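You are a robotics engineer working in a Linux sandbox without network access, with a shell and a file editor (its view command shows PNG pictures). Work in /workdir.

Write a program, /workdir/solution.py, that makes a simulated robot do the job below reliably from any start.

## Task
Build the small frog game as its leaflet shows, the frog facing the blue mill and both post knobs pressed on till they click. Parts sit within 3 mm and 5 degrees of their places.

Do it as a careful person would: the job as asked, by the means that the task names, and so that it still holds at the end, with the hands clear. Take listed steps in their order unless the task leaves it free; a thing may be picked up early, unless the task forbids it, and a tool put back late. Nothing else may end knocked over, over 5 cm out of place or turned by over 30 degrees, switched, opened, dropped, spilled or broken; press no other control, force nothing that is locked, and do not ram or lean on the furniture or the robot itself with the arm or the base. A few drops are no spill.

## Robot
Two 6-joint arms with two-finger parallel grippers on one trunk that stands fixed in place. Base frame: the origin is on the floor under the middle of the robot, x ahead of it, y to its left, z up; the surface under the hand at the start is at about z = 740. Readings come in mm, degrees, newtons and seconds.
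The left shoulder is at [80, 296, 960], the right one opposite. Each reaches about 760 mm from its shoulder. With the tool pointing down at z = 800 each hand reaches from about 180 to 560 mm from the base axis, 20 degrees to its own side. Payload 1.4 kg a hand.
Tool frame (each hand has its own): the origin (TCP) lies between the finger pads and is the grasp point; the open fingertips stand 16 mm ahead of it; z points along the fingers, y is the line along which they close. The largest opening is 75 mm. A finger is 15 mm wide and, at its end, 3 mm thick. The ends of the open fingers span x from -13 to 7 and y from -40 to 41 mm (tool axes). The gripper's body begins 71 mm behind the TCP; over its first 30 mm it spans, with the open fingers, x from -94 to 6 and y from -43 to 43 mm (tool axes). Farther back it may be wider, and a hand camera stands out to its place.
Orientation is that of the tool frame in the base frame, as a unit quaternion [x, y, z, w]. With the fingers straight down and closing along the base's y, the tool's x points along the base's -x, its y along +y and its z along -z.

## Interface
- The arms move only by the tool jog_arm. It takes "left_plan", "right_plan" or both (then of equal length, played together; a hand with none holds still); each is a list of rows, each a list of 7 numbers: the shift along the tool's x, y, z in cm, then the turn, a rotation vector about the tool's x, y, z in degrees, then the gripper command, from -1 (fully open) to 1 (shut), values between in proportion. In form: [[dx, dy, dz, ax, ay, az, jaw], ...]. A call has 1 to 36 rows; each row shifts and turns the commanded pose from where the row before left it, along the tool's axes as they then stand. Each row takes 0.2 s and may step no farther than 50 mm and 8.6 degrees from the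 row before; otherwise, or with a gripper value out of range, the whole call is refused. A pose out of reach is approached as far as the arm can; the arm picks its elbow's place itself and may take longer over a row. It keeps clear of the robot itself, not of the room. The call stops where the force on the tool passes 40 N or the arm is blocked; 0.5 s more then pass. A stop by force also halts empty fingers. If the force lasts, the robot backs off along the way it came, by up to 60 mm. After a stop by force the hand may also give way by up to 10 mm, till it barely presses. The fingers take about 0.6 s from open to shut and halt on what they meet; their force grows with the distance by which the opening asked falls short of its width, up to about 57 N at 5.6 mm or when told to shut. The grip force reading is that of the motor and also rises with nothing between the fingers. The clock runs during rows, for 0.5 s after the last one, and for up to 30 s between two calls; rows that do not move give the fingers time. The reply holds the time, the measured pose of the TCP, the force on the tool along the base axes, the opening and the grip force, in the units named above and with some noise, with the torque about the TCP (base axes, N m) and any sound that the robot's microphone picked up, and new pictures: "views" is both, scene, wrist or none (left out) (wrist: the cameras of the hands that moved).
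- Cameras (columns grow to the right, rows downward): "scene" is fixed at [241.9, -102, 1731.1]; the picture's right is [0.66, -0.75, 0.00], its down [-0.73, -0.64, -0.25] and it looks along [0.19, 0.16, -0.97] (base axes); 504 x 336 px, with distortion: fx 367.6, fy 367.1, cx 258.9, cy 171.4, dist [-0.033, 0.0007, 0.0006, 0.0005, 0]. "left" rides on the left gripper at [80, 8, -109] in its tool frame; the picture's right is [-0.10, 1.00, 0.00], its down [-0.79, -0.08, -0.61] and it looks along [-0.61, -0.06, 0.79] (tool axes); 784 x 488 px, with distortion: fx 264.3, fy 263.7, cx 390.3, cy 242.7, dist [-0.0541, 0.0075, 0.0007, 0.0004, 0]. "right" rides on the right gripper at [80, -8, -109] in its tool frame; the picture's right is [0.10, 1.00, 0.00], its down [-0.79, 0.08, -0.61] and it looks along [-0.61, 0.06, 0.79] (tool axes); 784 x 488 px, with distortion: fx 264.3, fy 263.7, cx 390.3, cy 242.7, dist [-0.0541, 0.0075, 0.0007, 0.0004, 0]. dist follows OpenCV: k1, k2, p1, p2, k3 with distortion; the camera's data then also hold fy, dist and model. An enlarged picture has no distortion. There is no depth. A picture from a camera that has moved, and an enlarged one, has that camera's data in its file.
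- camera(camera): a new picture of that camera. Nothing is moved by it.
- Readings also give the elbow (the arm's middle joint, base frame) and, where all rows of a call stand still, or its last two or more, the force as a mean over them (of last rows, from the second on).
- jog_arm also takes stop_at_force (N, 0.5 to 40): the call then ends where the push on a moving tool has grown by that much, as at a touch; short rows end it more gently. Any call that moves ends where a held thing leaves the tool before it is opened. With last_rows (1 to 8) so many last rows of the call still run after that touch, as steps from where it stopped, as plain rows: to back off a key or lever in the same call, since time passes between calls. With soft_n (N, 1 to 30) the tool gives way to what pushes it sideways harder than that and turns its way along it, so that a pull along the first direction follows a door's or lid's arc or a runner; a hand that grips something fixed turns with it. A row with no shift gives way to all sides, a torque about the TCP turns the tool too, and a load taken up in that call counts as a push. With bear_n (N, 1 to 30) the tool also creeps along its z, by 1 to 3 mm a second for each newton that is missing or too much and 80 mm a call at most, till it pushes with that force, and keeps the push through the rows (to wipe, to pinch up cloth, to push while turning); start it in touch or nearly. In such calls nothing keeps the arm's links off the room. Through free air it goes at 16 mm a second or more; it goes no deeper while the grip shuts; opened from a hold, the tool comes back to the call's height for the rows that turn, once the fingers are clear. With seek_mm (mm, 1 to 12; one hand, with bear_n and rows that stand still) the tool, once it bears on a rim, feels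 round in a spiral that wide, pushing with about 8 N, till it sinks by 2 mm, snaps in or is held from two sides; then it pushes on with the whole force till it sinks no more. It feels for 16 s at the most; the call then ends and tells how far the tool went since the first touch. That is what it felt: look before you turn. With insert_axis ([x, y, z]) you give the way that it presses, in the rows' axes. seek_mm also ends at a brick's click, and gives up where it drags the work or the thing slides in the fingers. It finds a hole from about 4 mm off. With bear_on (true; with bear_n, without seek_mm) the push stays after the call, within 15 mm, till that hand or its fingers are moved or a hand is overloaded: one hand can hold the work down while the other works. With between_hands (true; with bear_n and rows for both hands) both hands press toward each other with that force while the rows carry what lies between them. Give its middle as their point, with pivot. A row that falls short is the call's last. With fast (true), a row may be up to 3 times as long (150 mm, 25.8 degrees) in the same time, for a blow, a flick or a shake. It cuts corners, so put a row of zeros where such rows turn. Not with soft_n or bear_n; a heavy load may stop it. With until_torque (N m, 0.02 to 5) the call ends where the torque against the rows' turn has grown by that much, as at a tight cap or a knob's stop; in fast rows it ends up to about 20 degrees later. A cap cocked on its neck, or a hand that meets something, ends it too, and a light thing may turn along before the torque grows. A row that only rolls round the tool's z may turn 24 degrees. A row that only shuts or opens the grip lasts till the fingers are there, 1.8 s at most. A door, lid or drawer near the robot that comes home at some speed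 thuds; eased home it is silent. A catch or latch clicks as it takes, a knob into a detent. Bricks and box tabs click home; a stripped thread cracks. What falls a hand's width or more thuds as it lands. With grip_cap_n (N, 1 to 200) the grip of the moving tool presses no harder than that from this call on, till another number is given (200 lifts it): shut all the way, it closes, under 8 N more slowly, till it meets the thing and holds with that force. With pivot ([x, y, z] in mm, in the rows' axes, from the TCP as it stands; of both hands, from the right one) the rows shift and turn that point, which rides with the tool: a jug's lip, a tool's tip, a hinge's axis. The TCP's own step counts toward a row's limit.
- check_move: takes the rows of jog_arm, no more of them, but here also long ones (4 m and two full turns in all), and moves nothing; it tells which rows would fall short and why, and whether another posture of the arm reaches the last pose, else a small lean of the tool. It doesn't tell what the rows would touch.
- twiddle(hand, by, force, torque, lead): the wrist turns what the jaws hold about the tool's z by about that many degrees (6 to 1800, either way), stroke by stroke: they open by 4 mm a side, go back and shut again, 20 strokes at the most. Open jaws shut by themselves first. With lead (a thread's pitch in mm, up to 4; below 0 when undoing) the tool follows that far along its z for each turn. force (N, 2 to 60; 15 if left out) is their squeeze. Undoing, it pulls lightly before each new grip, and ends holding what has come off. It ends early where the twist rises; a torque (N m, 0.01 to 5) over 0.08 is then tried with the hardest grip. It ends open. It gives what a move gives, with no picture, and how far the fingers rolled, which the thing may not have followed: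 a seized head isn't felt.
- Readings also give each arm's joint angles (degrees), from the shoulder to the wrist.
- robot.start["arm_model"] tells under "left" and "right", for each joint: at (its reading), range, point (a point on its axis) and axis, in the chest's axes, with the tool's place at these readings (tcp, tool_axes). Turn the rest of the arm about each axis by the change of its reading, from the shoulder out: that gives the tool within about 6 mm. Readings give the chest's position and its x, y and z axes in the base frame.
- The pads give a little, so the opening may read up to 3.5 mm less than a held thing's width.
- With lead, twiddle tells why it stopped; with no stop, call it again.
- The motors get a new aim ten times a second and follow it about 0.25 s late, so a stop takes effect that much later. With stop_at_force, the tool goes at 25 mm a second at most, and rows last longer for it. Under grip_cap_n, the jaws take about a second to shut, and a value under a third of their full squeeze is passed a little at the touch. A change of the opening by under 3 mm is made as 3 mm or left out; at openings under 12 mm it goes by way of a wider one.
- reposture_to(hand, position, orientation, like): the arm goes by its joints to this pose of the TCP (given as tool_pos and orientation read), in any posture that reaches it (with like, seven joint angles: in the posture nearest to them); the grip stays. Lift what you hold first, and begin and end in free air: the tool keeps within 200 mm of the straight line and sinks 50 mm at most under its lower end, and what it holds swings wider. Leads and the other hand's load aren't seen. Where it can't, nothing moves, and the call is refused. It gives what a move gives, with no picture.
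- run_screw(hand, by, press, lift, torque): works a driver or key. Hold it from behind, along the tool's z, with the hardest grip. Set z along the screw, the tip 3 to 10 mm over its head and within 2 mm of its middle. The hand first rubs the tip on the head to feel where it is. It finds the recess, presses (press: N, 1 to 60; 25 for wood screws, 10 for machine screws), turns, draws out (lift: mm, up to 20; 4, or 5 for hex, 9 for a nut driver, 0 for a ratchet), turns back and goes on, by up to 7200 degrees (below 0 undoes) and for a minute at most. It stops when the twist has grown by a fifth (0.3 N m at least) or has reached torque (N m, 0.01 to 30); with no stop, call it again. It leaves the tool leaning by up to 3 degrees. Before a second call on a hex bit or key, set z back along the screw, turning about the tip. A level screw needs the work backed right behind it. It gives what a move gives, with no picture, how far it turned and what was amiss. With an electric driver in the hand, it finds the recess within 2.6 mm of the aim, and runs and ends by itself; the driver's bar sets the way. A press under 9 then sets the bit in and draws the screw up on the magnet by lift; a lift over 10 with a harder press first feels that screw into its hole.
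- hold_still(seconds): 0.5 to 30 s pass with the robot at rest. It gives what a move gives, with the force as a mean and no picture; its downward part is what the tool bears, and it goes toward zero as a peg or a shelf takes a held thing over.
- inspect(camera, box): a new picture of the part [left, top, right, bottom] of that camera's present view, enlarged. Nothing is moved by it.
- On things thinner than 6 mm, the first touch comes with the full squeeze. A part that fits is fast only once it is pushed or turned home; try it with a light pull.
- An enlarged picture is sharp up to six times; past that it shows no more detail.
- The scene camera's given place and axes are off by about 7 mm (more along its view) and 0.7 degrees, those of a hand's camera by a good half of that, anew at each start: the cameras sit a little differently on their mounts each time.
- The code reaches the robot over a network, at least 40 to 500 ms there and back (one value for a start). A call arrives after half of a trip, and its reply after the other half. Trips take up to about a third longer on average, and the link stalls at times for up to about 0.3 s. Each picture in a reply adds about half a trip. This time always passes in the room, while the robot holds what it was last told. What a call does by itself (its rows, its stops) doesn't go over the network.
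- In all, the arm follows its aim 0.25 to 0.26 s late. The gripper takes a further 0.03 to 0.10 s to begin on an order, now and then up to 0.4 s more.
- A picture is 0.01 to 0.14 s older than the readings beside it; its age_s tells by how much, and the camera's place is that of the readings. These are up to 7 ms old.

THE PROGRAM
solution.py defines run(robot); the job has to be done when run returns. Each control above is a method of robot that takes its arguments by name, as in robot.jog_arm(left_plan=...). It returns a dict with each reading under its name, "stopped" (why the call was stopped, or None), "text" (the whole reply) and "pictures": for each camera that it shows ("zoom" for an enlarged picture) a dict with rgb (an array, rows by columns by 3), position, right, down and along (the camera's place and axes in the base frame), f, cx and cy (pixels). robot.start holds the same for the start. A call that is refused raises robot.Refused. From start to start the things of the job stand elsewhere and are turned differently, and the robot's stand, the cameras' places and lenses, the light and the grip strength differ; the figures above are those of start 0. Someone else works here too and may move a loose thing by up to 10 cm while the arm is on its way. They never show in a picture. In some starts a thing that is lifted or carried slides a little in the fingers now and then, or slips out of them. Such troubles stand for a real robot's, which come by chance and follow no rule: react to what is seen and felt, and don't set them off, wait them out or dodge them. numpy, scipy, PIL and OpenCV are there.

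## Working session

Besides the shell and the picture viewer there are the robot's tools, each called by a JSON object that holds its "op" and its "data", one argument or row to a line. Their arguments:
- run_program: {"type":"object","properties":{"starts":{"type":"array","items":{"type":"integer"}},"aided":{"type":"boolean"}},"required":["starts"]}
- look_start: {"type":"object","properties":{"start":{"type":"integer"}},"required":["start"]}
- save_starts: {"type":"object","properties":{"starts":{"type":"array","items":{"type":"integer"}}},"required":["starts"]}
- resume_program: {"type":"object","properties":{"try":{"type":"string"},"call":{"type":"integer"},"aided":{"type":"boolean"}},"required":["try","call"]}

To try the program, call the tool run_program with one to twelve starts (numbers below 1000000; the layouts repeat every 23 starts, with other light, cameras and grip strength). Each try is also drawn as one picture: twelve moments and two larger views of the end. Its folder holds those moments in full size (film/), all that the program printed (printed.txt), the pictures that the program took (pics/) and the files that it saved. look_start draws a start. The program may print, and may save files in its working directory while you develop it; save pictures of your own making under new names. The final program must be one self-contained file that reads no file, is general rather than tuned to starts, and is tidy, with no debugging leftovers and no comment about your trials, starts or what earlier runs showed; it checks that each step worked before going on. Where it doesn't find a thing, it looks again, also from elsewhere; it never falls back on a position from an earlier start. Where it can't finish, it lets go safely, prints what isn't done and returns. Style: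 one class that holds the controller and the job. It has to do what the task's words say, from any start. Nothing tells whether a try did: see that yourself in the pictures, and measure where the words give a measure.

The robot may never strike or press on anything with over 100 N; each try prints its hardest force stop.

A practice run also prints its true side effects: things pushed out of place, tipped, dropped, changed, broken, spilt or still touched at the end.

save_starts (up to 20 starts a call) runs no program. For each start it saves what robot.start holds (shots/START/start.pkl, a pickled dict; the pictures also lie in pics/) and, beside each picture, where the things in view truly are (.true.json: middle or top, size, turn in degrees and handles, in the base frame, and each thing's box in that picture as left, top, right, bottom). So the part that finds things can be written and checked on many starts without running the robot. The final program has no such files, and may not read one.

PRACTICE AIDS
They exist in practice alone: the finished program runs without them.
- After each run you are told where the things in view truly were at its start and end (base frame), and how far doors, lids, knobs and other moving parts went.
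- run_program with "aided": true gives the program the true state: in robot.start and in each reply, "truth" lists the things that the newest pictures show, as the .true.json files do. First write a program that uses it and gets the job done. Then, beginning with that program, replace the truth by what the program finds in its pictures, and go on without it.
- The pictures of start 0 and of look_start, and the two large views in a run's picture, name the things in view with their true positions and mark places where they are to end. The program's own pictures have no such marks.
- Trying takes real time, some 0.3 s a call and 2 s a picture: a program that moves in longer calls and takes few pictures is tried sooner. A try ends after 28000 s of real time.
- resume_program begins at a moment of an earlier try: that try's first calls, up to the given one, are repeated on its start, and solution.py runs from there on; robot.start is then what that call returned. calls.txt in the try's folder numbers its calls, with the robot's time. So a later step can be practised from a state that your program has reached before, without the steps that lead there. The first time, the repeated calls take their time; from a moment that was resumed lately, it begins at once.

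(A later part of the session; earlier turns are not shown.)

```bash
cd /workdir && cat src/j_hands.py
```

```text
    # ------------------------------------------------------------ taking and putting

    def approach(self, arm, goal, gap=None):
        """Goes to where the goal can be looked at from a safe distance, with the fingers at that gap.

        Returns the view from there, and the base's pose as that view has it.
        """
        self.park(arm.other)
        if gap is not None and self.room_on(arm, arm.joints[None], gap)[0] > 12:
            self.set_gap(arm, gap)
            gap = None
        inward = unit((SHOULDER[arm.name] - goal[:3, 3]) * (1, 1, 0))
        stands = self.joints(arm, np.array([pose(up * Z + back * inward) @ goal for up, back in (
            (70, 15), (70, 45), (45, 10), (45, 35), (70, 80), (25, 5), (25, 25), (100, 120), (10, 10))]))
        stands = stands[leeway(arm.name, stands) > 2]
        stands = stands[self.room_on(arm, stands, gap) > 9] if len(stands) else stands
        self.travel(arm, stands[0] if len(stands) else self.joints(arm, goal))
        if gap is not None:
            self.set_gap(arm, gap)
        view, before = self.see(arm), self.base.pose
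        base = self.base_in(view) if self.base_shows(view) > 60 else None
        if self.base.pose is not before:
            raise Trouble("the base has been moved")
        return view, before if base is None else base

    def close_views(self, arm, thing, wide=None):
        """Views that show the part well from where the arm stands; a wide view from there may do."""
        if thing.model.radius < 50:
            return [self.zoom(arm, carry(thing.pose, thing.model.middle), thing.model.radius + 12)]
        return [wide or self.see(arm)]

    def confirm(self, thing, views, slack, least=0.17):
        """Refines the part's pose on the views. If the last one shows less than that share of its outline, it is taken off the map."""
        model, sights = thing.model, [self.sight(view, thing) for view in views]
        starts = [thing.pose] + ([shifted_to_match(views[-1], model, thing.pose, slack * views[-1].focal[0] / 150)] if slack > 6 else [])
        result = best_fit(model, starts, sights, slack, STANDING, 800, True)
        if len(views) > 1:
            result = unless_beaten(result, 1.15, model, [result.pose @ twin for twin in model.twins], sights, 5, STANDING, 800, True)
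        last = fit(model, result.pose, sights[-1:], 1, STANDING)
        print("confirm", thing.kind, round(result.share, 2), round(last.share, 2), result.points, offset(thing.pose, result.pose))  # DEV
        if last.share < max(least, 0.5 * result.share) and last.points > 25:
            self.lose(thing, "is not where it was")
        before, thing.pose = thing.pose, result.pose
        if max(np.array(apart(*(at @ pose(model.middle) for at in (before, thing.pose)))) / (12, 10)) > 1:
            raise Trouble("the %s does not lie as it seemed to" % thing.kind)

    def pick(self, move):
        """Grips the part and lifts it free."""
        arm, thing, grip = move.arm, move.thing, move.grip
        thing.pose = move.start
        wide, _ = self.approach(arm, thing.pose @ grip.pose @ BACK, opening_for(grip.width))
        views = self.close_views(arm, thing, wide)
        self.confirm(thing, views, 9)
        self.travel(arm, self.joints(arm, thing.pose @ grip.pose @ BACK))
        views += self.close_views(arm, thing)
        self.confirm(thing, views, 6)
        goal = thing.pose @ grip.pose
        self.home_in(arm, goal @ pose(-16 * Z), goal[:3, 2], [0 * Z], 2.0)
        if thing.model.radius < 50:
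            self.confirm(thing, views + self.close_views(arm, thing), 4)
            goal = thing.pose @ grip.pose
        self.home_in(arm, goal, goal[:3, 2], [0 * Z], 1.8)
        miss = apart(self.tool(arm), goal)[0]  # DEV
        at = inverse(self.tool(arm)) @ thing.pose
        self.set_gap(arm, 0)
        print("gripped", thing.kind, grip.width, arm.gap, round(miss, 1))  # DEV
        if arm.gap < 3 or grip.square and not -2.2 - min(self.setbacks, 2) < arm.gap - grip.width < 6:
            self.set_gap(arm, opening_for(grip.width))
            self.glide(arm, [goal @ BACK])
            self.lose(thing, "was not between the fingers as it should be")
        rise = self.rise(thing)
        arm.held, arm.grip, arm.width, thing.seat = thing, at, max(arm.gap + 2, grip.width * grip.square), None
        arm.guesses = [squared(at, grip), at]
        if not self.glide(arm, [raised(self.tool(arm), rise)]):
            raise Trouble("the %s does not come free" % thing.kind)
        self.check_grip(arm)

    def check_grip(self, arm, views=None):
        """Measures how the part lies in the hand. If it is not as it was taken, it is looked for as if it had slid or swung."""
        thing, model, tool = arm.held, arm.held.model, self.tool(arm)
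        if arm.gap < min(arm.width - 4, 3.5):
            self.lose(thing, "has slipped out of the fingers")
        sights = [self.sight(view, thing) for view in views or self.close_views(arm, thing)]
        axes = block_diag(tool[:3, :3], tool[:3, :3])
        doubt = axes @ np.diag(np.array([2.5, 1.2, 2.5, 2.5, 4, 2.5]) ** -2) @ axes.T
        result = best_fit(model, tool @ np.array(arm.guesses), sights, 3 if len(sights) == 1 else 8, doubt, 900, True)
        if result.share < 0.6:
            near = tool @ pose(2 * np.array([X, -X, Y, -Y])) @ arm.guesses[0]
            result = max(result, best_fit(model, near, sights, 3, doubt, 900, True), key=lambda result: result.score)
        if result.share < 0.7 and model.radius < 50:
            middle = pose(model.middle)
            ray = unit(carry(result.pose, model.middle) - sights[-1][1][:3, 3])
            steps = [np.r_[mm * ray, angle * tool[:3, 1]] for mm in (-5, 0, 5) for angle in (-14, -7, 0, 7, 14)]
            better = unless_beaten(result, 1.3, model, moved(result.pose @ middle, steps) @ inverse(middle), sights, 3, doubt, 900, True)
            if better is not result:
                print("  better", round(result.share, 2), round(better.share, 2))  # DEV
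                result, arm.guesses = better, [inverse(tool) @ better.pose, arm.guesses[0]]
        if result.share < 0.5:
            swings = (12, 26) if model.radius > 50 else (12, 26, 42, 60)
            slips = [pose(10 * Z) @ spin(side * angle * Y) @ pose(-10 * Z) for angle in swings for side in (1, -1)]
            slips += list(pose(7 * np.array([0 * X, X, -X, Z])))
            free = axes @ np.diag(np.array([6, 1.2, 6, 2.5, 15, 2.5]) ** -2) @ axes.T
            rough = best_fit(model, tool @ np.array(slips) @ arm.guesses[0], sights, 7, free, 400, True)
            rough = fit(model, rough.pose, sights, 2, doubt, 900, True)
            print("  slid?", round(result.share, 2), round(rough.share, 2), offset(arm.grip, inverse(tool) @ rough.pose))  # DEV
            if rough.share > result.share + 0.15:
                result, arm.guesses = rough, [inverse(tool) @ rough.pose]
        print("  in hand", round(result.share, 2), result.points, offset(arm.grip @ pose(model.middle), inverse(tool) @ result.pose @ pose(model.middle)))  # DEV
        arm.grip, thing.pose = inverse(tool) @ result.pose, result.pose
        if len(sights) > 1 and result.share > 0.5:
            arm.guesses = [arm.grip]

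    def height(self, thing, goal):
        return (carry(thing.pose, thing.model.middle) - carry(goal, thing.model.middle))[2]

    def lower(self, arm, goal, height, step=3.0):
        """Aims the held part at so many mm over its goal; tells how high over it it has come."""
        self.glide(arm, [raised(goal, height) @ inverse(arm.grip)], step)
        return self.height(arm.held, goal)

    def wiggle(self, arm, goal, height, circles):
        """Leads the held part, which bears on something, round circles so wide till it has sunk to that height over its goal.

        Tells how high over the goal it then is; infinitely, if it has come down beside it.
        """
        thing, middle = arm.held, pose(arm.held.model.middle)
        miss = offset(thing.pose @ middle, goal @ middle)
        for circle in circles:
            if -miss[2] < height or self.clicked or norm(miss[3:]) > 6 or arm.force[2] > 25 or arm.adrift:
                break
            step = np.r_[np.clip(0.7 * miss[:2], -2, 2), -1.5, np.clip(0.5 * miss[3:], -1, 1)]
            self.nudge(arm, step, carry(arm.grip, thing.model.middle), circle)
            miss = offset(thing.pose @ middle, goal @ middle)
            print("  wiggle", circle, -miss, arm.force, self.clicked)  # DEV
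        return -miss[2] if norm(miss[:2]) < 8 else np.inf

    def press(self, arm, seat):
        """Presses the held knob straight down, harder and harder, till it clicks."""
        rest = arm.joints
        give = yielding(arm.name, self.tool(arm), carry(arm.held.pose, arm.held.model.middle), -Z)
        try:
            for newtons in range(3, 43, 3):
                if self.clicked or arm.adrift or apart(self.tool(arm), self.tool(arm, rest))[1] > 7:
                    break
                self.play(arm, rest + np.outer((newtons - 1.5, newtons), give))
                print("  press", newtons, offset(self.tool(arm, rest), self.tool(arm)), arm.force, self.clicked)  # DEV
        finally:
            if self.clicked:
                self.pressed.add(seat)

    def let_go(self, arm):
        """Opens the fingers where the part stands and backs off from it."""
        thing, arm.held = arm.held, None
        self.set_gap(arm, opening_for(arm.width))
        self.glide(arm, [self.tool(arm) @ BACK])
        return thing

    def set_down(self, move):
        """Puts the held part on the table."""
        arm, goal = move.arm, move.goal
        self.approach(arm, raised(goal, 25) @ inverse(arm.grip))
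        self.travel(arm, self.joints(arm, raised(goal, 25) @ inverse(arm.grip)))
        self.check_grip(arm)
        self.home_in(arm, raised(goal, 8) @ inverse(arm.grip), -Z, carry(arm.grip, arm.held.model.corners), 2.0)
        height = self.lower(arm, goal, 3)
        for aim in np.arange(0.5, -10, -2.5):
            before, height = height, self.lower(arm, goal, aim)
            print("down", aim, round(height, 1), arm.force)  # DEV
            if before - height < 1 and height < 4 and height > aim + 1.5:
                break
        thing = self.let_go(arm)
        self.confirm(thing, self.close_views(arm, thing), 7, 0.3 if thing.kind == "frog" else 0.45)
        thing.pose = settled(thing.model, thing.pose)

    def watch(self, arm):
        """Takes the other arm to where it sees the held board's face and the base. Returns that arm, or None."""
        other, thing = arm.other, arm.held
        joints = self.lookouts(other)
        points = np.vstack([carry(thing.pose, thing.model.corners), carry(self.base.pose, np.c_[square(0, 0, 180), [DECK] * 4])])
        quality, ways = self.seen_from(other, joints, points)
        gains = quality.mean(1) * ramp(np.abs(ways[:, :-4].mean(1) @ thing.pose[:3, 1]), 0.2, 0.6)
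        for lower in (0, thing.model.lift + HOVER):
            gains *= room_between({other.name: joints, arm.name: self.joints(arm, raised(self.tool(arm), -lower))}) > 45
        best, back = np.argsort(-gains)[:30], inverse(self.tool(arm))
        for k in best:
            eye = self.camera(other, joints[k])[:3, 3]
            gains[k] *= 1 - hidden(gripper(round(arm.gap)), carry(back, eye), carry(back @ thing.pose, thing.model.skin[::9])).mean()
        gains[best] *= self.room_on(other, joints[best]) > 15
        k = best[gains[best].argmax()]
        print("watch", round(gains[k], 2), self.camera(other, joints[k])[:3, 3])  # DEV
        if gains[k] < 0.1 or self.route(other, joints[k]) is None:
            return None
        self.travel(other, joints[k])
        return other

    def sight_base(self, arm, thing, watcher, expected):
        """The base's pose as the arm's camera has it, most exactly near the part, and the views that show the part best.

        Where the hand hides most of the base, what shows has to bear out the expected pose.
        """
        wide = self.see(arm)
        close = self.close_views(arm, thing, wide)
        found = self.base_in(wide)
        model, sights = self.built([wide] + [view for view in close if view is not wide])
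        if found is not None and self.base_shows(wide) > 70:
            result = fit(model, found, sights, 2, (3, 1), 1500, True)
        else:
            result = fit(model, expected, sights, 4, (2, 0.4), 1500, True)
            print("  little base", found is None, self.base_shows(wide), round(result.share, 2), result.points, offset(expected, result.pose))  # DEV
            if result.share < 0.2:
                raise Trouble("the base is not in sight")
        side = watcher and self.see(watcher)
        seen = side and self.find_base(side)
        return result.pose, ([] if seen is None else [tied(side, seen, result.pose)]) + close

    def seat(self, move):
        """Lines the held part up over its seat and lowers it into it. A side board comes up to the tall post from the front."""
        arm, thing, model = move.arm, move.thing, move.thing.model

        def hover(base, more=0):
            return raised(base @ move.goal, model.lift + HOVER + more) @ inverse(arm.grip)

        fronts = [pose(-mm * Y) for mm in ((14, 9, 5) if thing.kind == "side board" else ())]
        front = next((at for at in fronts if leeway(arm.name, self.joints(arm, hover(self.base.pose @ at, 3))) > 1), np.eye(4))
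        wide, seen = self.approach(arm, hover(self.base.pose @ front, 3))
        self.check_grip(arm, self.close_views(arm, thing, wide))
        self.travel(arm, self.joints(arm, hover(seen @ front, 3)))
        watcher = self.watch(arm) if "board" in thing.kind else None
        heights = carry(move.goal, model.corners)[:, 2]
        feet = model.corners[heights < heights.min() + 14]
        for shift in [0 * X, 0 * X] + list(self.random.permutation([1.5 * X, -1.5 * X, 1.5 * Y, -1.5 * Y])[:2]):
            for _ in range(3):
                seen, views = self.sight_base(arm, thing, watcher, seen)
                base = seen @ pose(shift)
                self.check_grip(arm, views)
                miss = norm((carry(thing.pose, feet) - carry(base @ move.goal, feet))[:, :2]).max()
                print("hover", thing.kind, offset(base @ move.goal, thing.pose), round(miss, 2))  # DEV
                if miss > 0.9:
                    self.home_in(arm, hover(base), -Z, carry(arm.grip, feet), 0.8)
                if miss < 3.5:
                    break
            if self.insert(arm, base @ move.goal, move.seat):
                self.relax(arm)
                self.let_go(arm)
                thing.pose, thing.seat = self.base.pose @ move.goal, move.seat
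                return self.check_seat(arm, thing, watcher, seen)
            self.glide(arm, [hover(base, 3)])
        raise Trouble("the %s does not go into its place" % thing.kind)

    def insert(self, arm, goal, seat):
        """Lowers the held part into its seat, wiggling it where it catches; a knob is pressed on till it clicks.

        Tells whether it is home. A board may be left to slide down the last bit.
        """
        kind, entered = arm.held.kind, arm.held.model.lift - 5
        self.clicked = False
        self.lower(arm, goal, entered - 4, 2.0)
        print("entered", offset(goal, arm.held.pose), arm.force)  # DEV
        if self.wiggle(arm, goal, entered, (4, 6, 7) if kind == "knob" else (4, 7, 10, 13)) > entered:
            return False
        self.lower(arm, goal, -3, 4.0)
        print("lowered", offset(goal, arm.held.pose), arm.force)  # DEV
        if kind != "knob":
            return self.wiggle(arm, goal, 1.2, (4, 6, 8, 8)) < (6 if "board" in kind else 2.5)
        if self.wiggle(arm, goal, 2.5, (3, 5)) < 4:
            self.press(arm, seat)
        return seat in self.pressed

    def sits(self, thing, views):
        """The seated part's fit to the views, and whether that shows it well in its place. The mill is free to turn."""
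        model, sights, middle = thing.model, [self.sight(view, thing) for view in views], pose(thing.model.middle)
        turns = spin(np.outer((0, 22, 45, 68) if thing.kind == "mill" else (0,), X))
        result = best_fit(model, thing.pose @ middle @ turns @ inverse(middle), sights, 4, (3, 4), 900)
        if result.share < 0.45:
            lifted = best_fit(model, [raised(thing.pose, model.lift * share) for share in (0.5, 1)], sights, 6, (6, 8), 900)
            result = lifted if lifted.score > 1.3 * result.score else result
        result.well = result.share > 0.25 and in_place(thing.kind, result.pose, thing.pose)
        print("sits", thing.kind, result.well, round(result.share, 2), result.points, offset(thing.pose @ middle, result.pose @ middle))  # DEV
        return result

    def check_seat(self, arm, thing, watcher, base):
        """Makes sure by sight that the part just let go sits in its place."""
        try:
            base, views = self.sight_base(arm, thing, watcher, base)
            well = self.sits(thing, [tied(view, base, self.base.pose) for view in views]).well
        except Trouble:
            well = False
        if not well:
            self.verify([thing])

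    def locked(self, thing):
        """Whether the seated part has clicked on or lies under another."""
        over = {"knob": "knob", "rail": "knob", "back board": "rail"}.get(thing.kind)
        return any(other.kind == over and other.seat is not None for other in self.things)

    def verify(self, things):
        """Looks at these seated parts from two sides. One that is out of its place is loose again, or lost."""
        things = [thing for thing in things if not self.locked(thing)]
        tops = [carry(thing.pose, thing.model.middle) + (thing.model.middle[2] + 3) * Z for thing in things]
        views = [[] for _ in things]
        for arm, quality in self.tour(np.array(tops), 2, most=4) if things else ():
            wide = self.see(arm)
            base = self.base_in(wide)
            for thing, seen in itertools.compress(zip(things, views), (quality > 0.15) & (base is not None)):
                seen += [tied(view, base, self.base.pose) for view in self.close_views(arm, thing, wide)]
        for thing, seen in zip(things, views):
            result = self.sits(thing, seen) if seen else None
            if result and result.points > 40 and not result.well:
                if result.share < 0.25:
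                    self.lose(thing, "is not in its place")
                thing.pose, thing.seat = result.pose, None
                raise Trouble("the %s does not sit right" % thing.kind)

    def stroke_for(self, goal):
        """How best to draw the base toward the robot and its goal, with the shut fingertips in a round hole of the deck.

        Returns the arm, its tool's pose on the base and the stroke's length, which is to turn the base by no more than 5 degrees.
        """
        options = []
        for hole, arm in itertools.product(ROUND_HOLES, self.arms.values()):
            here, there = (carry(at, (*hole, DECK)) for at in (self.base.pose, goal))
            lever = here[1] - self.base.pose[1, 3]
            leeway_left = 5 - np.sign(lever) * offset(goal, self.base.pose)[5]
            length = min(here[0] - there[0], np.radians(leeway_left) * (110 ** 2 + lever ** 2) / max(abs(lever), 12))
            tools = pose(here - 12 * Z, TURNS[TURNS[:, 2, 2] < -0.85]) @ pose(-15.5 * Z)
            costs = sum(ease(arm.name, arm.errors, pose(-mm * X) @ tools, 40) for mm in (0, length)) + 8 * tools[:, 2, 2] - length / 3
            good = np.isfinite(costs) & (length > 4)
            if good.any():
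                rooms = np.minimum(self.hand_room(raised(tools[good], 22), 0, self.things), 6 + self.hand_room(tools[good], 0, self.others(self.base)))
                options += [(cost, arm, tool, length) for cost, tool, room in zip(costs[good], tools[good], rooms) if room > 8]
        if not options:
            raise Trouble("no hand can get hold of the base")
        _, arm, tool, length = min(options, key=lambda option: option[0])
        return arm, inverse(self.base.pose) @ tool, length

    def drag(self, arm, length):
        """Draws the tool toward the robot against a steady load, by adding to the motors' aim what they lag."""
        start = self.tool(arm)
        give, extra = yielding(arm.name, start, start[:3, 3], -X), np.zeros(6)
        for _ in range(14 + int(length / 4)):
            done = start[0, 3] - self.tool(arm)[0, 3]
            print("pull", round(done, 1), offset(start, self.tool(arm)), arm.force)  # DEV
            if done > length - 2 or arm.adrift or arm.force[0] > 22:
                break
            wanted = self.joints(arm, pose(-min(done + 8, length + 2) * X) @ start)
            self.play(arm, [wanted + extra])
            stuck = start[0, 3] - self.tool(arm)[0, 3] < done + 2
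            extra += 0.7 * (wanted - arm.joints) + 0.8 * stuck * give
        self.relax(arm)

    def pull_base(self, length):
        """Draws the base so much nearer, stroke by stroke."""
        goal = pose(-length * X) @ self.base.pose
        for _ in range(3 + length // 12):
            arm, hook, stroke = self.stroke_for(goal)
            self.approach(arm, raised(self.base.pose @ hook, 34), 0)
            self.travel(arm, self.joints(arm, raised(self.base.pose @ hook, 34)))
            start = self.base_in(self.see(arm))
            if start is None:
                raise Trouble("the base is not in sight")
            self.home_in(arm, raised(start @ hook, 17), -Z, [0 * Z], 2)
            self.glide(arm, [start @ hook], 5)
            self.drag(arm, stroke + 11)
            self.glide(arm, [pose(6 * X) @ self.tool(arm), pose(6 * X + 34 * Z) @ self.tool(arm)])
            before = self.base.pose
            self.move_base(pose(-0.7 * stroke * X) @ before)
            end = self.find_base(self.see(arm))
            if end is None:
                raise Trouble("the base is not in sight")
            self.move_base(levelled(end @ inverse(start) @ before))
            self.pulled += before[0, 3] - self.base.pose[0, 3]
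            print("stroke", arm.name, round(stroke), offset(before, self.base.pose), offset(goal, self.base.pose))  # DEV
            if self.base.pose[0, 3] < goal[0, 3] + 8:
                return
        raise Trouble("the base does not come nearer")
```

```bash
cd /workdir && cat src/i_plan.py src/k_job.py src/c_kit.py
```

```text
    # ------------------------------------------------------------ planning

    def strain(self, arm, model, grips, at, lift, world, least=0.8):
        """What each grip costs with the part at that pose, for the arm's posture and for want of room.

        Of the poses that look the same the best is taken; these are returned too. least is the smallest margin allowed.
        """
        tools = (at @ model.same)[:, None] @ grips.pose
        costs = ease(arm.name, arm.errors, tools, lift, least)
        for width in np.unique(grips.width):
            rooms, wide = np.where(np.isfinite(costs) & (grips.width == width), 99.0, -99.0), opening_for(width)
            for rise, back, gap in ((0, 0, wide), (0, 0, width), (0, 0.5, wide), (0, 1, wide), (min(lift / 2, 16), 0, width), (lift, 0, width)):
                good = rooms > least - 0.5
                if good.any():
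                    rooms[good] = np.minimum(rooms[good], self.hand_room(raised(tools[good], rise) @ pose(back * BACK[:3, 3]), gap, world, 7))
            good = rooms > least - 0.5
            if good.any():
                between_arms = room_between({arm.name: joints_for(arm.name, tools[good]), arm.other.name: PARKED[arm.other.name]})
                rooms[good] = np.minimum(rooms[good], np.nan_to_num(between_arms, nan=99) - 10)
            tight = np.where(rooms > least - 0.5, 3 * ramp(rooms, 6.5, 1.5) ** 2 + 7 * ramp(rooms, 1.5, 0), np.inf)
            costs += np.where(grips.width == width, tight, 0)
        return costs.min(0), at @ model.same[costs.argmin(0)]

    def takes(self, thing, world):
        """The grips worth trying on the part, what taking it with each costs each arm, and the part's poses that go with them."""
        def judged(grips):
            costs, poses = zip(*(self.strain(arm, thing.model, grips, thing.pose, self.rise(thing), world) for arm in self.arms.values()))
            whim = self.random.uniform(0, min(self.setbacks, 3), (len(grips.cost), 2))
            return Record(**vars(grips), take=np.stack(costs, 1) + grips.cost[:, None] + whim, start=np.stack(poses, 1))

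        grips = judged(grips_of(thing.kind))
        if grips.take.min() > 3 and thing.model.radius < 50:
            askew = judged(grips_of(thing.kind, True))
            askew.take += 1
            grips = joined(grips, rows_of(askew, np.unique(np.argsort(askew.take, 0)[:20])))
        return grips

    def built_up_to(self, kind):
        """Stand-ins for the parts that will be on the base before this kind."""
        return [Record(model=KIT[earlier], pose=self.base.pose @ seat)
                for earlier in set(ORDER[:ORDER.index(kind)]) for seat in KIT[earlier].seats]

    def free_seats(self, kind):
        return [k for k in range(len(KIT[kind].seats)) if not any(t.kind == kind and t.seat == k for t in self.things)]

    def resting_places(self, thing, world):
        """Poses in which the part could be put on the bare table, with what each costs; at a pinch, as it is held."""
        model, grid, count = thing.model, table_grid(4.0), 260 * min(1 + self.setbacks, 3)
        inland = ndimage.distance_transform_edt(self.bare) * 4
        rests = [(spin(rest), cost) for rest, cost in model.rests if cost < 5 or self.setbacks]
        rests += [(pose(axes=axes), 30) for arm in self.arms.values() if arm.held is thing and self.setbacks > 1
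                  for axes in (thing.pose[:3, :3], turn(180 * Y) @ arm.grip[:3, :3])]
        cells = np.argwhere(inland > 12)
        poses, costs = [], []
        for cell in cells[self.random.integers(len(cells), size=12 * count)] if len(cells) else []:
            rest, cost = rests[self.random.integers(len(rests))]
            at = spin(self.random.uniform(0, 360) * Z) @ rest @ pose(-model.middle)
            poses.append(pose(grid[tuple(cell)] - carry(at, model.corners)[:, 2].min() * Z) @ at)
            costs.append(cost)
        poses = np.reshape(poses, (-1, 4, 4))
        points = carry(poses, model.skin[::len(model.skin) // 80 + 1])
        cells = np.clip((points[..., :2] - grid[0, 0, :2]) / 4, 0, np.array(inland.shape) - 1).astype(int)
        rooms = np.full(len(poses), 40.0)
        for other in world:
            rooms = np.minimum(rooms, distance_to(other.model, carry(inverse(other.pose), points)).min(-1))
        good = np.flatnonzero((rooms > 14) & (inland[cells[..., 0], cells[..., 1]].min(-1) > 4))[:count]
        return poses[good], np.array(costs)[good] + 1.5 * ramp(rooms[good], 40, 14)

    def plan(self, thing, aside=False, coming=()):
        """The first move of the cheapest way to take the part to a seat, directly or by way of the table; None if there is none.

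        At the seat, the camera had better look down than ahead. With aside, the part is put on the table in any case, clear of what is coming. A part in a hand starts from there.
        """
        model, arms, seats = thing.model, list(self.arms.values()), self.free_seats(thing.kind)
        later = self.others(thing) + self.built_up_to(thing.kind) + list(coming)
        base = next((other.pose for other in coming if other.model is self.base.model), self.base.pose)
        holder = next((arm for arm in arms if arm.held is thing), None)
        if holder:
            grips = joined(grips_of(thing.kind), rows_of(grips_of(thing.kind), [0]))
            grips.pose[-1], grips.width[-1], grips.depth[-1] = inverse(holder.grip), holder.width, 0
            grips.take, grips.start = np.full((len(grips.cost), 2), np.inf), np.zeros((len(grips.cost), 2, 4, 4))
            grips.take[-1, arms.index(holder)] = 0
        else:
            grips = self.takes(thing, self.others(thing))
        take = grips.take.T

        def strains(at, lift, world):
            found = [self.strain(arm, model, grips, at, lift, world) for arm in arms]
            if holder:
                costs, poses = found[arms.index(holder)]
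                costs[-1:], poses[-1:] = self.strain(holder, model, rows_of(grips, [-1]), at, lift, world, -0.4)
            return [np.array(column) for column in zip(*found)]

        def move(a, g, cost, goal, seat):
            return Record(thing=thing, arm=arms[a], grip=rows_of(grips, g), start=grips.start[g, a], cost=cost, goal=goal, seat=seat)

        at_base = [other for other in later if other is not self.base or base is self.base.pose]
        seat_costs, seat_poses = map(np.array, zip(*(strains(base @ model.seats[k], model.lift + HOVER + 3, at_base) for k in seats)))
        seat_costs += 2.5 * ramp(-(seat_poses @ grips.pose)[..., 2, 0], 0.3, 0.85)
        put = np.where(grips.square, seat_costs.min(0), np.inf)
        a, g = np.unravel_index((take + put).argmin(), take.shape)
        k = seat_costs[:, a, g].argmin()
        best = None if aside or np.isinf((take + put)[a, g]) else move(a, g, (take + put)[a, g], inverse(base) @ seat_poses[k, a, g], seats[k])
        if best and best.cost < REGRIP or np.isinf(take.min()) or np.isinf(put.min()) and not (holder or aside):
            return best
        places, place_costs = self.resting_places(thing, later)
        lowest = hand_balls(40)[ConvexHull(hand_balls(40)[:, :3]).vertices]
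        holds = np.full((len(places),) + take.shape, np.inf)
        for same in model.same[::len(model.same) // 9 + 1]:
            tools = (places @ same)[:, None] @ grips.pose
            high = (tools[..., 2, :3] @ lowest[:, :3].T - lowest[:, 3]).min(-1) + tools[..., 2, 3] > TABLE
            for a, arm in enumerate(arms):
                holds[:, a][high] = np.minimum(holds[:, a][high], ease(arm.name, arm.errors, tools[high], 30) + 0.3)
        checked, again = {}, np.where(grips.square & (grips.depth > 0), grips.cost, np.inf)
        for _ in range(min(40, len(places))):
            stops = holds + (REGRIP + place_costs)[:, None, None] / 2
            left = (stops + again + put).min((1, 2))
            for _ in range(2):
                left = (stops + again + np.minimum(put, (stops + left[:, None, None]).min(0))).min((1, 2))
            totals = take + stops + np.minimum(left, 50 if holder or aside else np.inf)[:, None, None]
            sure = np.isin(np.arange(len(places)), list(checked))[:, None, None]
            i, a, g = np.unravel_index((totals - 0.15 * len(checked) * sure).argmin(), totals.shape)
            if totals[i, a, g] >= (best.cost if best else np.inf):
                break
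            if i in checked:
                return move(a, g, totals[i, a, g], checked[i][a, g], None)
            holds[i], checked[i] = strains(places[i], 30, later)
        return best

    def rise(self, thing):
        """How far the part has to be lifted to come free."""
        over_base = (np.abs(carry(inverse(self.base.pose) @ thing.pose, thing.model.middle)[:2]) < self.base.model.high[:2]).all()
        return max(30, thing.model.lift + 12 if over_base else 0)

    def shut_in(self, kind):
        """A later part that would be hard to get at once this kind is on the base, or None."""
        coming = [Record(model=KIT[kind], pose=self.base.pose @ seat) for seat in KIT[kind].seats]
        for thing in self.loose():
            if thing.kind != kind and norm(thing.pose[:2, 3] - self.base.pose[:2, 3]) < 260:
                before, after = (self.takes(thing, self.others(thing) + more).take.min() for more in ([], coming))
                if after > before + 1.5:
                    return thing
        return None

    def blocking(self, kind):
        """A later part that keeps the hands from a part of this kind, or None."""
        for thing, other in itertools.product(self.loose(kind), self.loose()):
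            if other.kind != kind and gap_between(other, thing) < 45:
                world = self.others(thing, other)
                if self.takes(thing, world).take.min() < self.takes(thing, world + [other]).take.min() - 5:
                    return other
        return None

    def seat_cost(self, kind, world):
        """What the best grip costs at the hardest seat of this kind."""
        model, grips, world = KIT[kind], grips_of(kind), world + self.built_up_to(kind)
        return max(min((self.strain(arm, model, grips, self.base.pose @ seat, model.lift + HOVER + 3, world)[0] + grips.cost).min()
                       for arm in self.arms.values()) for seat in model.seats)

    def pull_for(self, kinds):
        """How far to draw the base nearer so that these kinds and their seats are within reach, and the parts in its way."""
        home, options, easy = self.base.pose, [], max(5.5 - 0.7 * self.setbacks, 3.5)
        free = [thing for thing in self.others(self.base) if thing.seat is None]
        gaps = [min(gap_between(thing, self.base) - 3, 12) for thing in free]
        for length in (0, 28, 42, 65, 90):
            self.move_base(pose(-length * X) @ home)
            in_the_way = [thing for thing, gap in zip(free, gaps) if gap_between(thing, self.base) < gap]
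            if length and length + self.pulled > MOST_PULL or any("holder" in thing.kind for thing in in_the_way):
                break
            world = self.others(*in_the_way)
            costs = [self.takes(thing, self.others(thing, *in_the_way)).take.min()
                     for thing in world if thing.kind in kinds and thing.seat is None and thing.pose[0, 3] > home[0, 3]]
            costs += [self.seat_cost(kind, [t for t in world if t.kind not in ORDER]) + 2.5 for kind in kinds]
            options.append((np.clip(costs, easy, 20).sum() + len(in_the_way) + length / 20, length, in_the_way))
            if max(costs) < easy + 1:
                break
        self.move_base(home)
        return min(options)[1:]
    # ------------------------------------------------------------ the job

    def to_do(self):
        """The kinds of the parts that are not yet in their places, in the leaflet's order."""
        seated = [thing.kind for thing in self.things if thing.seat is not None]
        return [kind for k, kind in enumerate(ORDER) if ORDER[:k + 1].count(kind) > seated.count(kind)]

    def put(self, thing, aside=False, coming=()):
        """Takes the held part to its seat, or else to the table."""
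        move = self.plan(thing, aside, coming)
        if move is None:
            raise Trouble("there is nowhere to put the %s" % thing.kind)
        if move.seat is None:
            self.set_down(move)
        else:
            self.seat(move)

    def fetch(self, things, aside=False, coming=()):
        """Takes the easiest of these parts and puts it where it has to go next."""
        moves = [move for move in (self.plan(thing, aside, coming) for thing in things) if move]
        if not moves:
            if self.setbacks % 3 == 1:
                self.lose(things[self.setbacks % len(things)], "cannot be got at as it seems to lie")
            raise Trouble("no hand can get at the %s" % things[0].kind)
        move = min(moves, key=lambda move: move.cost)
        self.pick(move)
        self.put(move.thing, aside, coming)

    def step(self):
        """Does the next thing that the job needs."""
        kind = self.to_do()[0]
        held = [arm.held for arm in self.arms.values() if arm.held]
        if held:
            self.put(held[0], held[0].kind != kind or self.setbacks > (2 if "board" in kind else 1))
        elif self.missing():
            self.search(self.lost_at)
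            if self.missing():
                raise Trouble("not found: " + ", ".join(self.missing()))
        elif self.setbacks % 4 == 3 or not self.make_room(kind):
            self.fetch(self.loose(kind))

    def make_room(self, kind):
        """Moves a part or the base, if this kind needs that or would shut in a later part. Tells whether it did."""
        length, in_the_way = self.pull_for(set(self.to_do()) if "board" in kind else {kind})
        if in_the_way:
            small = [thing for thing in in_the_way if thing.model.radius < 50]
            self.fetch(small or in_the_way, True, [Record(model=self.base.model, pose=pose(-(length + 8) * X) @ self.base.pose)])
        elif length:
            self.pull_base(length)
        else:
            thing = self.blocking(kind) or self.shut_in(kind)
            if thing is None:
                return False
            self.fetch([thing], True)
        return True

    def back_off(self):
        """Takes each hand that is close to something straight back or up, whichever gives it more room."""
        for arm in self.arms.values():
            tool = self.tool(arm)
            if self.room_on(arm, arm.joints[None])[0] < 8 or arm.adrift:
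                goals = np.array([raised(tool, 25), raised(tool, 10)] + ([] if arm.held else [tool @ BACK, raised(tool @ BACK, 15)]))
                joints = self.joints(arm, goals)
                good = leeway(arm.name, joints) > -1
                if good.any():
                    halves = self.joints(arm, between(tool, goals[good], 0.4))
                    self.glide(arm, [goals[good][(self.room_on(arm, joints[good]) + 2 * self.room_on(arm, halves)).argmax()]])

    def attempt(self, action, *arguments):
        """Does something that may fail; tells whether it worked."""
        try:
            action(*arguments)
            return True
        except (Trouble, self.robot.Refused) as trouble:
            print("Setback:", trouble)
            self.setbacks += 1
            return False

    def finish(self):
        """Puts down what a hand still holds and takes the hands clear."""
        for arm in self.arms.values():
            for _ in range(3):
                if arm.held:
                    self.attempt(self.back_off)
                    self.attempt(self.put, arm.held, True)
        for arm in self.arms.values():
            if not self.attempt(self.park, arm):
                self.attempt(self.back_off)
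                self.attempt(self.park, arm)

    def build(self):
        """Builds the game, step by step, and looks it over; after a setback it tries again, in other ways."""
        mapped = any(self.attempt(lambda: self.take_stock(self.survey())) for _ in range(3))
        self.setbacks, checked = 0, False
        for _ in range(80):
            left = len(self.to_do())
            if checked or not mapped or self.setbacks > 7:
                break
            if self.setbacks:
                self.attempt(self.back_off)
            if not left:
                checked = self.attempt(self.verify, [thing for thing in self.things if thing.seat is not None])
            elif self.attempt(self.step) and len(self.to_do()) < left:
                self.setbacks = 0
        self.finish()
        print("Not done: " + ", ".join(self.to_do()) if self.to_do() else "The game is built.")
# ---------------------------------------------------------------- the kit
# A model stands on z = 0. The base's x runs along its width and its tall posts are at +y.

TABLE, DECK, RAIL = 740.0, 44.0, 134.0
HALF_TURN = [np.eye(4), spin(180 * Z)]
PEG_HOLES = [(0, 5, 15.2), (0, 75, 11.2)] + [(x, y, 9.2) for x in (-17, 17) for y in (-98, -53)]
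ROUND_HOLES = ((0, -50), (-58, 30), (58, 30))
SLOTS = [pose((0, y, 10)) for y in (-38, 0, 38)]


def peg(x, half, top):
    return convex([(x + a * w, b * w, z) for a in (-1, 1) for b in (-1, 1)
                   for w, z in ((half - 1.9, 0), (half, 2), (half, top))], YELLOW)


def slot_wall(middle, side, gap, width, top):
    """Section of one wall of a slot in the base, with its lead-in at the top."""
    return [(middle + side * a, z) for a, z in
            ((gap, DECK), (gap + width, DECK), (gap + width, top), (gap + 2, top), (gap, top - 3))]


def base_shape():
    pieces = [block((-110, 110), (-95, 95), (30, DECK), GREEN, 0.2), block((-110, 110), (-87, 95), (0, 30), RED, 0.5),
              block((-102, 102), (-95, -87), (0, 14), RED, 0.5)]
    rims = [rim(square(0, 30, 15.1), DECK, GREEN)] + [rim(ring(15.1, 24) + hole, DECK, GREEN) for hole in ROUND_HOLES]
    for s in (-1, 1):
        pieces += [block((s * 88, s * 110), (-95, -73), (DECK, DECK + 30), RED, 0.8),
                   block((s * 88, s * 110), (73, 95), (DECK, RAIL), RED, 0.8),
                   lathe([(4, RAIL), (4, 154), (1.5, 157)], 2, (s * 99, 84), WOOD, 16)]
        for t in (-1, 1):
            pieces += [prism(slot_wall(s * 99, t, 4.5, 5, DECK + 30), 1, (-73, -65), RED),
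                       prism(slot_wall(s * 99, t, 4.5, 5, DECK + 30), 1, (65, 73), RED),
                       prism(slot_wall(84, t, 4.5, 5, DECK + 86), 0, (s * 80, s * 88), RED),
                       prism(slot_wall(-50, t, 3, 5, DECK + 29), 0, (s * 19, s * 23), YELLOW)]
        rims += [rim(square(s * x, -50, 9.1), DECK, GREEN) for x in (41, 75)]
    return shape(pieces, rims)


def frog_shape():
    body = lathe([(14, 11.5), (20, 17), (21.3, 24), (20.7, 31), (17.7, 36.5), (11, 40.6), (3, 42.5)], 2, (0, 0.2), YELLOW, 24)
    pieces = [peg(0, 7, 16), convex(body.points * (1, 1.05, 1), YELLOW),
              block((-15.9, 15.9), (-32.9, -9), (20.3, 24.6), YELLOW, 1.4),
              block((-15.9, 15.9), (0, 25.9), (-2.6, 2.6), YELLOW, 1.4, pose((0, -32, 44.9), turn(-19 * X))),
              block((-12.9, 12.9), (-23.7, -12), (25.2, 38.2), PLAIN, 1.5)]
    for s in (-1, 1):
        pieces += [oval((s * 19, 8, 19.1), (6.5, 14.9, 9.2), YELLOW), oval((s * 16, -20, 15.1), (4.9, 7.9, 4), YELLOW),
                   oval((s * 10, -16, 46.7), (5.3, 5.3, 5.3), YELLOW)]
    return shape(pieces, spacing=3)


def mill_shape():
    return shape([lathe([(2.2, -27), (2.5, -26.7), (2.5, 26.7), (2.2, 27)], 0, (0, 12.7), PLAIN, 12)]
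                 + [block((-17.5, 17.5), (-17, 17), (-1, 1), BLUE, 0.2, pose(12.7 * Z, turn(a * X))) for a in (45, -45)], spacing=3)


def bridge_shape():
    return shape([block((-23, 23), (-6, 6), (31.5, 40), YELLOW, 2)] + [peg(x, 4, 11.4) for x in (-17, 17)]
                 + [block((x - 6, x + 6), (-6, 6), (11.4, 31.5), YELLOW, 0.6) for x in (-17, 17)], spacing=3)


def sun_shape():
    return shape([peg(0, 5, 11.4), block((-9, 9), (-6, 6), (11.4, 15.5), YELLOW, 0.8),
                  lathe([(18.7, -5.1), (20, -3.9), (20, 3.9), (18.7, 5.1)], 1, (0, 32.9), YELLOW, 24)], spacing=3)


def knob_shape():
    return shape([lathe([(10.7, 0), (10.7, 12)], 2, (0, 0), CREAM, 24),
                  lathe([(10.5, 12), (11.5, 15.6), (8.2, 23.1), (2, 26)], 2, (0, 0), CREAM, 24)], spacing=3)


def rail_shape():
    return shape([block((-112, 112), (-12, 12), (0, 13), GREEN, 0.2)],
                 [rim(outline, 13, GREEN) for outline in (square(0, 0, 11), ring(4.6, 16) + (99, 0), ring(4.6, 16) - (99, 0))], 5)


def board_holder_shape():
    return shape([block((-75, 75), (-52.5, 52.5), (0, 10), WOOD, 0.8)]
                 + [block((x - 7.7, x + 7.7), (y + s * 5, y + s * 11.5), (10, 28), WOOD, 0.5)
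                    for x in (-45.3, 45.3) for y in (-38, 0, 38) for s in (-1, 1)], spacing=10)


def peg_holder_shape():
    return shape([block((-30, 30), (-115, 95), (0, 24), WOOD, 0.2), block((-30, 30), (95, 115), (0, 11), WOOD, 0.2)],
                 [rim(square(*hole), 24, WOOD) for hole in PEG_HOLES], 10)


def described(model, colour, same=(np.eye(4),), twins=(), **more):
    """The model with its main colour, the turns that leave it looking the same or nearly so, and what else is known of it."""
    twins = [pose(model.middle) @ spin(vector) @ pose(-model.middle) for vector in twins]
    vars(model).update(colour_of=colour, same=np.array(same), twins=twins, **more)
    return model


# slices: level cuts, each (colour, z), by which it is searched for.
# seats: the part's poses on the base. lift: how far above its seat it first meets the base.
# pinches: where it may be gripped, each (middle, closing axis, width, what that grip costs).
# rests: turns from upright in which it may be put on the table, each with a cost.
UPRIGHT = 0 * Z
KIT = {
    "base": described(base_shape(), GREEN, slices=((GREEN, DECK - 3), (RED, DECK + 15), (RED, DECK + 65))),
    "board holder": described(board_holder_shape(), WOOD, HALF_TURN),
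    "peg holder": described(peg_holder_shape(), WOOD, slices=((DARK, 24),), holes=np.array(PEG_HOLES)[:, :2]),
    "frog": described(
        frog_shape(), YELLOW, seats=[pose((0, 30, DECK - 11))], lift=11, rests=[(UPRIGHT, 1)],
        pinches=[((0, -15, 37), X, 38.5, 0), ((0, -4, 38), X, 38.5, 0.4), ((0, 8, 20), X, 51.2, 1), ((0, -5.2, 23), Y, 55.6, 2)]),
    "mill": described(
        mill_shape(), BLUE, [half @ pose(12.7 * Z) @ spin(a * X) @ pose(-12.7 * Z) for half in HALF_TURN for a in (0, 90, 180, 270)],
        seats=[pose((0, -50, DECK + 22.5 - 12.7))], lift=9, rests=[(UPRIGHT, 0)],
        pinches=[((0, 0, 12.7), X, 54, 0), ((0, 0, 24), Y, 25.4, 0.8)]),
    "bridge": described(
        bridge_shape(), YELLOW, HALF_TURN, seats=[pose((x, -50, DECK - 11.4)) for x in (58, -58)], lift=11.4,
        rests=[(UPRIGHT, 2.5), (90 * X, 0), (180 * X, 0.7), (90 * Y, 1.5)], twins=(180 * X, 90 * Y, -90 * Y),
        pinches=[((0, 0, 35), Y, 12, 0), ((16, 0, 30), Y, 12, 0.3), ((0, 0, 30), X, 46, 0.2), ((0, 3, 30), X, 46, 0.5),
                 ((17, 0, 19), X, 12, 0.8), ((0, 0, 35.7), Z, 8.5, 0.8), ((17, 0, 20), Z, 40, 2)]),
    "side board": described(
        shape([prism([(-72, 0), (72, 0), (72, 70), (42, 70), (-72, 30)], 1, (-4, 4), RED, 0.2)], spacing=5), RED,
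        seats=[pose((x, 0, DECK), turn(90 * Z)) for x in (99, -99)], lift=30, rests=[(UPRIGHT, 1)],
        pinches=[((x, 0, min(45 + 0.35 * x, 58)), Y, 8, abs(x - 10) / 60) for x in (-45, -25, -5, 15, 35, 55)]),
    "back board": described(
        shape([block((-87, 87), (-4, 4), (0, 89), CREAM, 0.5)], spacing=5), CREAM, HALF_TURN,
        seats=[pose((0, 84, DECK))], lift=90, rests=[(UPRIGHT, 1.5)],
        pinches=[((x, 0, 78), Y, 8, abs(x) / 60) for x in (0, 25, 45, 60, 72)]),
    "rail": described(
        rail_shape(), GREEN, HALF_TURN, slices=((GREEN, 10),), seats=[pose((0, 84, RAIL))], lift=23, rests=[(UPRIGHT, 0)],
        pinches=[((x, 0, 8), Y, 24, abs(x) / 45) for x in (0, 25, 50, 75)]),
    "knob": described(
        knob_shape(), CREAM, [spin(a * Z) for a in range(0, 360, 20)], seats=[pose((x, 84, RAIL + 13)) for x in (99, -99)], lift=10,
        rests=[(UPRIGHT, 0), (90 * X, 9)], pinches=[((0, 0, 14), X, 22.3, 0)]),
    "sun": described(
        sun_shape(), YELLOW, HALF_TURN, seats=[pose((0, 84, RAIL + 13 - 11.4))], lift=11.4, rests=[(UPRIGHT, 2), (92 * X, 0.3)],
        pinches=[((0, 0, 37), Y, 10.2, 0), ((0, 0, 6), X, 10, 1.5), ((0, 0, 26.4), Z, 52.9, 2)]
        + [((0, 0, 32.9), turn(a * Y) @ X, 40, 0.3 + abs(a) / 50) for a in range(0, 46, 15)]),
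}
BOARDS = described(together([(KIT[kind], slot) for kind, slot in zip(("side board", "side board", "back board"), SLOTS)]),
                   RED, slices=((RED, 36), (RED, 60), (CREAM, 92)))
ORDER = ("frog", "mill", "bridge", "bridge", "side board", "side board", "back board", "rail", "knob", "knob", "sun")


@functools.lru_cache(None)
def assembly(seated):
    """The base with these parts on it, each (kind, number of its seat)."""
    return together([(KIT["base"], np.eye(4))] + [(KIT[kind], KIT[kind].seats[k]) for kind, k in seated])


# ---------------------------------------------------------------- the gripper, in the tool's frame

WIDEST = 75.1
BACK = pose((0, 0, -28))        # from a grip to where the hand starts its approach
FINGER = ((15.5, (-5, 5.5), (0, 2.3)), (-12, (-26, 6.5), (0, 7)), (-52, (-70, 6.5), (4, 23.5)), (-68, (-94, 6.5), (5, 24)))


def fingers(gap, sections=FINGER):
    return [piece for s in (-1, 1) for piece in loft([(z, xs, s * (gap / 2 + np.array(ys))) for z, xs, ys in sections], DARK)]


@functools.lru_cache(None)
def gripper(gap):
    """What the gripper hides from its camera."""
    return shape(fingers(gap) + [block((-100, 14), (-62, 62), (-66, -170), DARK)])


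@functools.lru_cache(None)
def hand_balls(gap):
    """Points on the fingers and balls round the rest of the hand, as rows of x, y, z and radius."""
    near, far = skin_of(fingers(gap, FINGER[:2]), 4.5), skin_of(fingers(gap, FINGER[1:]), 9)
    body = [(x, y, -85, 18) for x in np.linspace(-80, -8, 5) for y in np.linspace(-30, 30, 4)]
    body += [(-44, 0, z, 36) for z in (-115, -140)] + [(-44, 0, -175, 50)]
    body += [(x, 0, -122, 12) for x in (0, 20, 40, 60)] + [(84, y, -113, 15) for y in (-7, 7)]
    return np.vstack([np.c_[near, np.zeros(len(near))], np.c_[far, np.ones(len(far))], body])


def hand_at(tools, gap, load=None):
    """The balls of the hand, and the points of its load, at these tool poses."""
    balls = hand_balls(round(gap))
    if load is not None:
        balls = np.vstack([balls, np.c_[load, np.zeros(len(load))]])
    points = carry(tools, balls[:, :3])
    return np.concatenate([points, np.broadcast_to(balls[:, 3:], points.shape[:-1] + (1,))], -1)


def opening_for(width):
    return min(width + 15, WIDEST)


def hand_clears(model, tools, gap):
    """The room between the hand and the model at each tool pose, given in the model's frame."""
    balls = hand_at(tools, gap)
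    return (distance_to(model, balls[..., :3]) - balls[..., 3]).min(-1)


def joined(*tables):
    """Tables of equal columns, one after the other."""
    return Record(**{key: np.concatenate([vars(table)[key] for table in tables]) for key in vars(tables[0])})


def rows_of(table, which):
    return Record(**{key: column[which] for key, column in vars(table).items()})


@functools.lru_cache(None)
def grips_of(kind, askew=False):
    """The grips of a part: tool poses in its frame, of those that look the same one each, with widths and costs.

    Grips that are askew do not meet the part's faces squarely; they serve to fetch it from a tight place.
    """
    model, tables = KIT[kind], []
    twists = [(a, 0, b) for a in (-26, -13, 0, 13, 26) for b in (-36, -24, -12, 0, 12, 24, 36) if a or b] if askew else [0 * Z]
    for middle, axis, width, cost in model.pinches:
        poses, costs = [], []
        for angle, flip, (depth, more) in itertools.product(range(0, 360, 8), (1, -1), ((12.5, 0.9), (9, 0.3), (4, 0))):
            along = turn(angle * axis) @ unit(np.cross(axis, np.cross(axis, Y if axis is Z else Z)))
            tool = pose(middle - depth * along, np.c_[np.cross(flip * axis, along), flip * axis, along])
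            if not poses or np.abs((model.same @ tool)[:, None] - poses).max((2, 3)).min() > 0.01:
                if hand_clears(model, tool, width + 3) > 0.3:
                    poses.append(tool)
                    costs.append((cost + more, depth))
        costs, depths = np.transpose(costs)
        for twist in twists:
            about = pose(depths[:, None] * Z)
            tools = poses @ about @ spin(twist) @ inverse(about)
            wide = min(width + norm(twist) // 12 * 6, WIDEST - 9)
            good = np.minimum(hand_clears(model, tools, opening_for(wide)), hand_clears(model, tools @ BACK, opening_for(wide))) > 3
            alike = {key: np.array([value] * len(tools)) for key, value in dict(width=wide, square=not askew, middle=middle, axis=axis).items()}
            tables.append(rows_of(Record(pose=tools, depth=depths, cost=costs + norm(twist) / 12, **alike), good))
    return joined(*tables)


def squared(at, grip):
    """How a part, at that pose in the tool's frame, lies once the fingers have shut on it with that grip."""
    axis, middle = at[:3, :3] @ grip.axis, carry(at, grip.middle)
    swing = unit(np.cross(axis, np.sign(axis[1]) * Y)) * np.degrees(np.arccos(min(abs(axis[1]), 1)))
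    return pose(middle * (1, 0, 1)) @ spin(swing) @ pose(-middle) @ at
```

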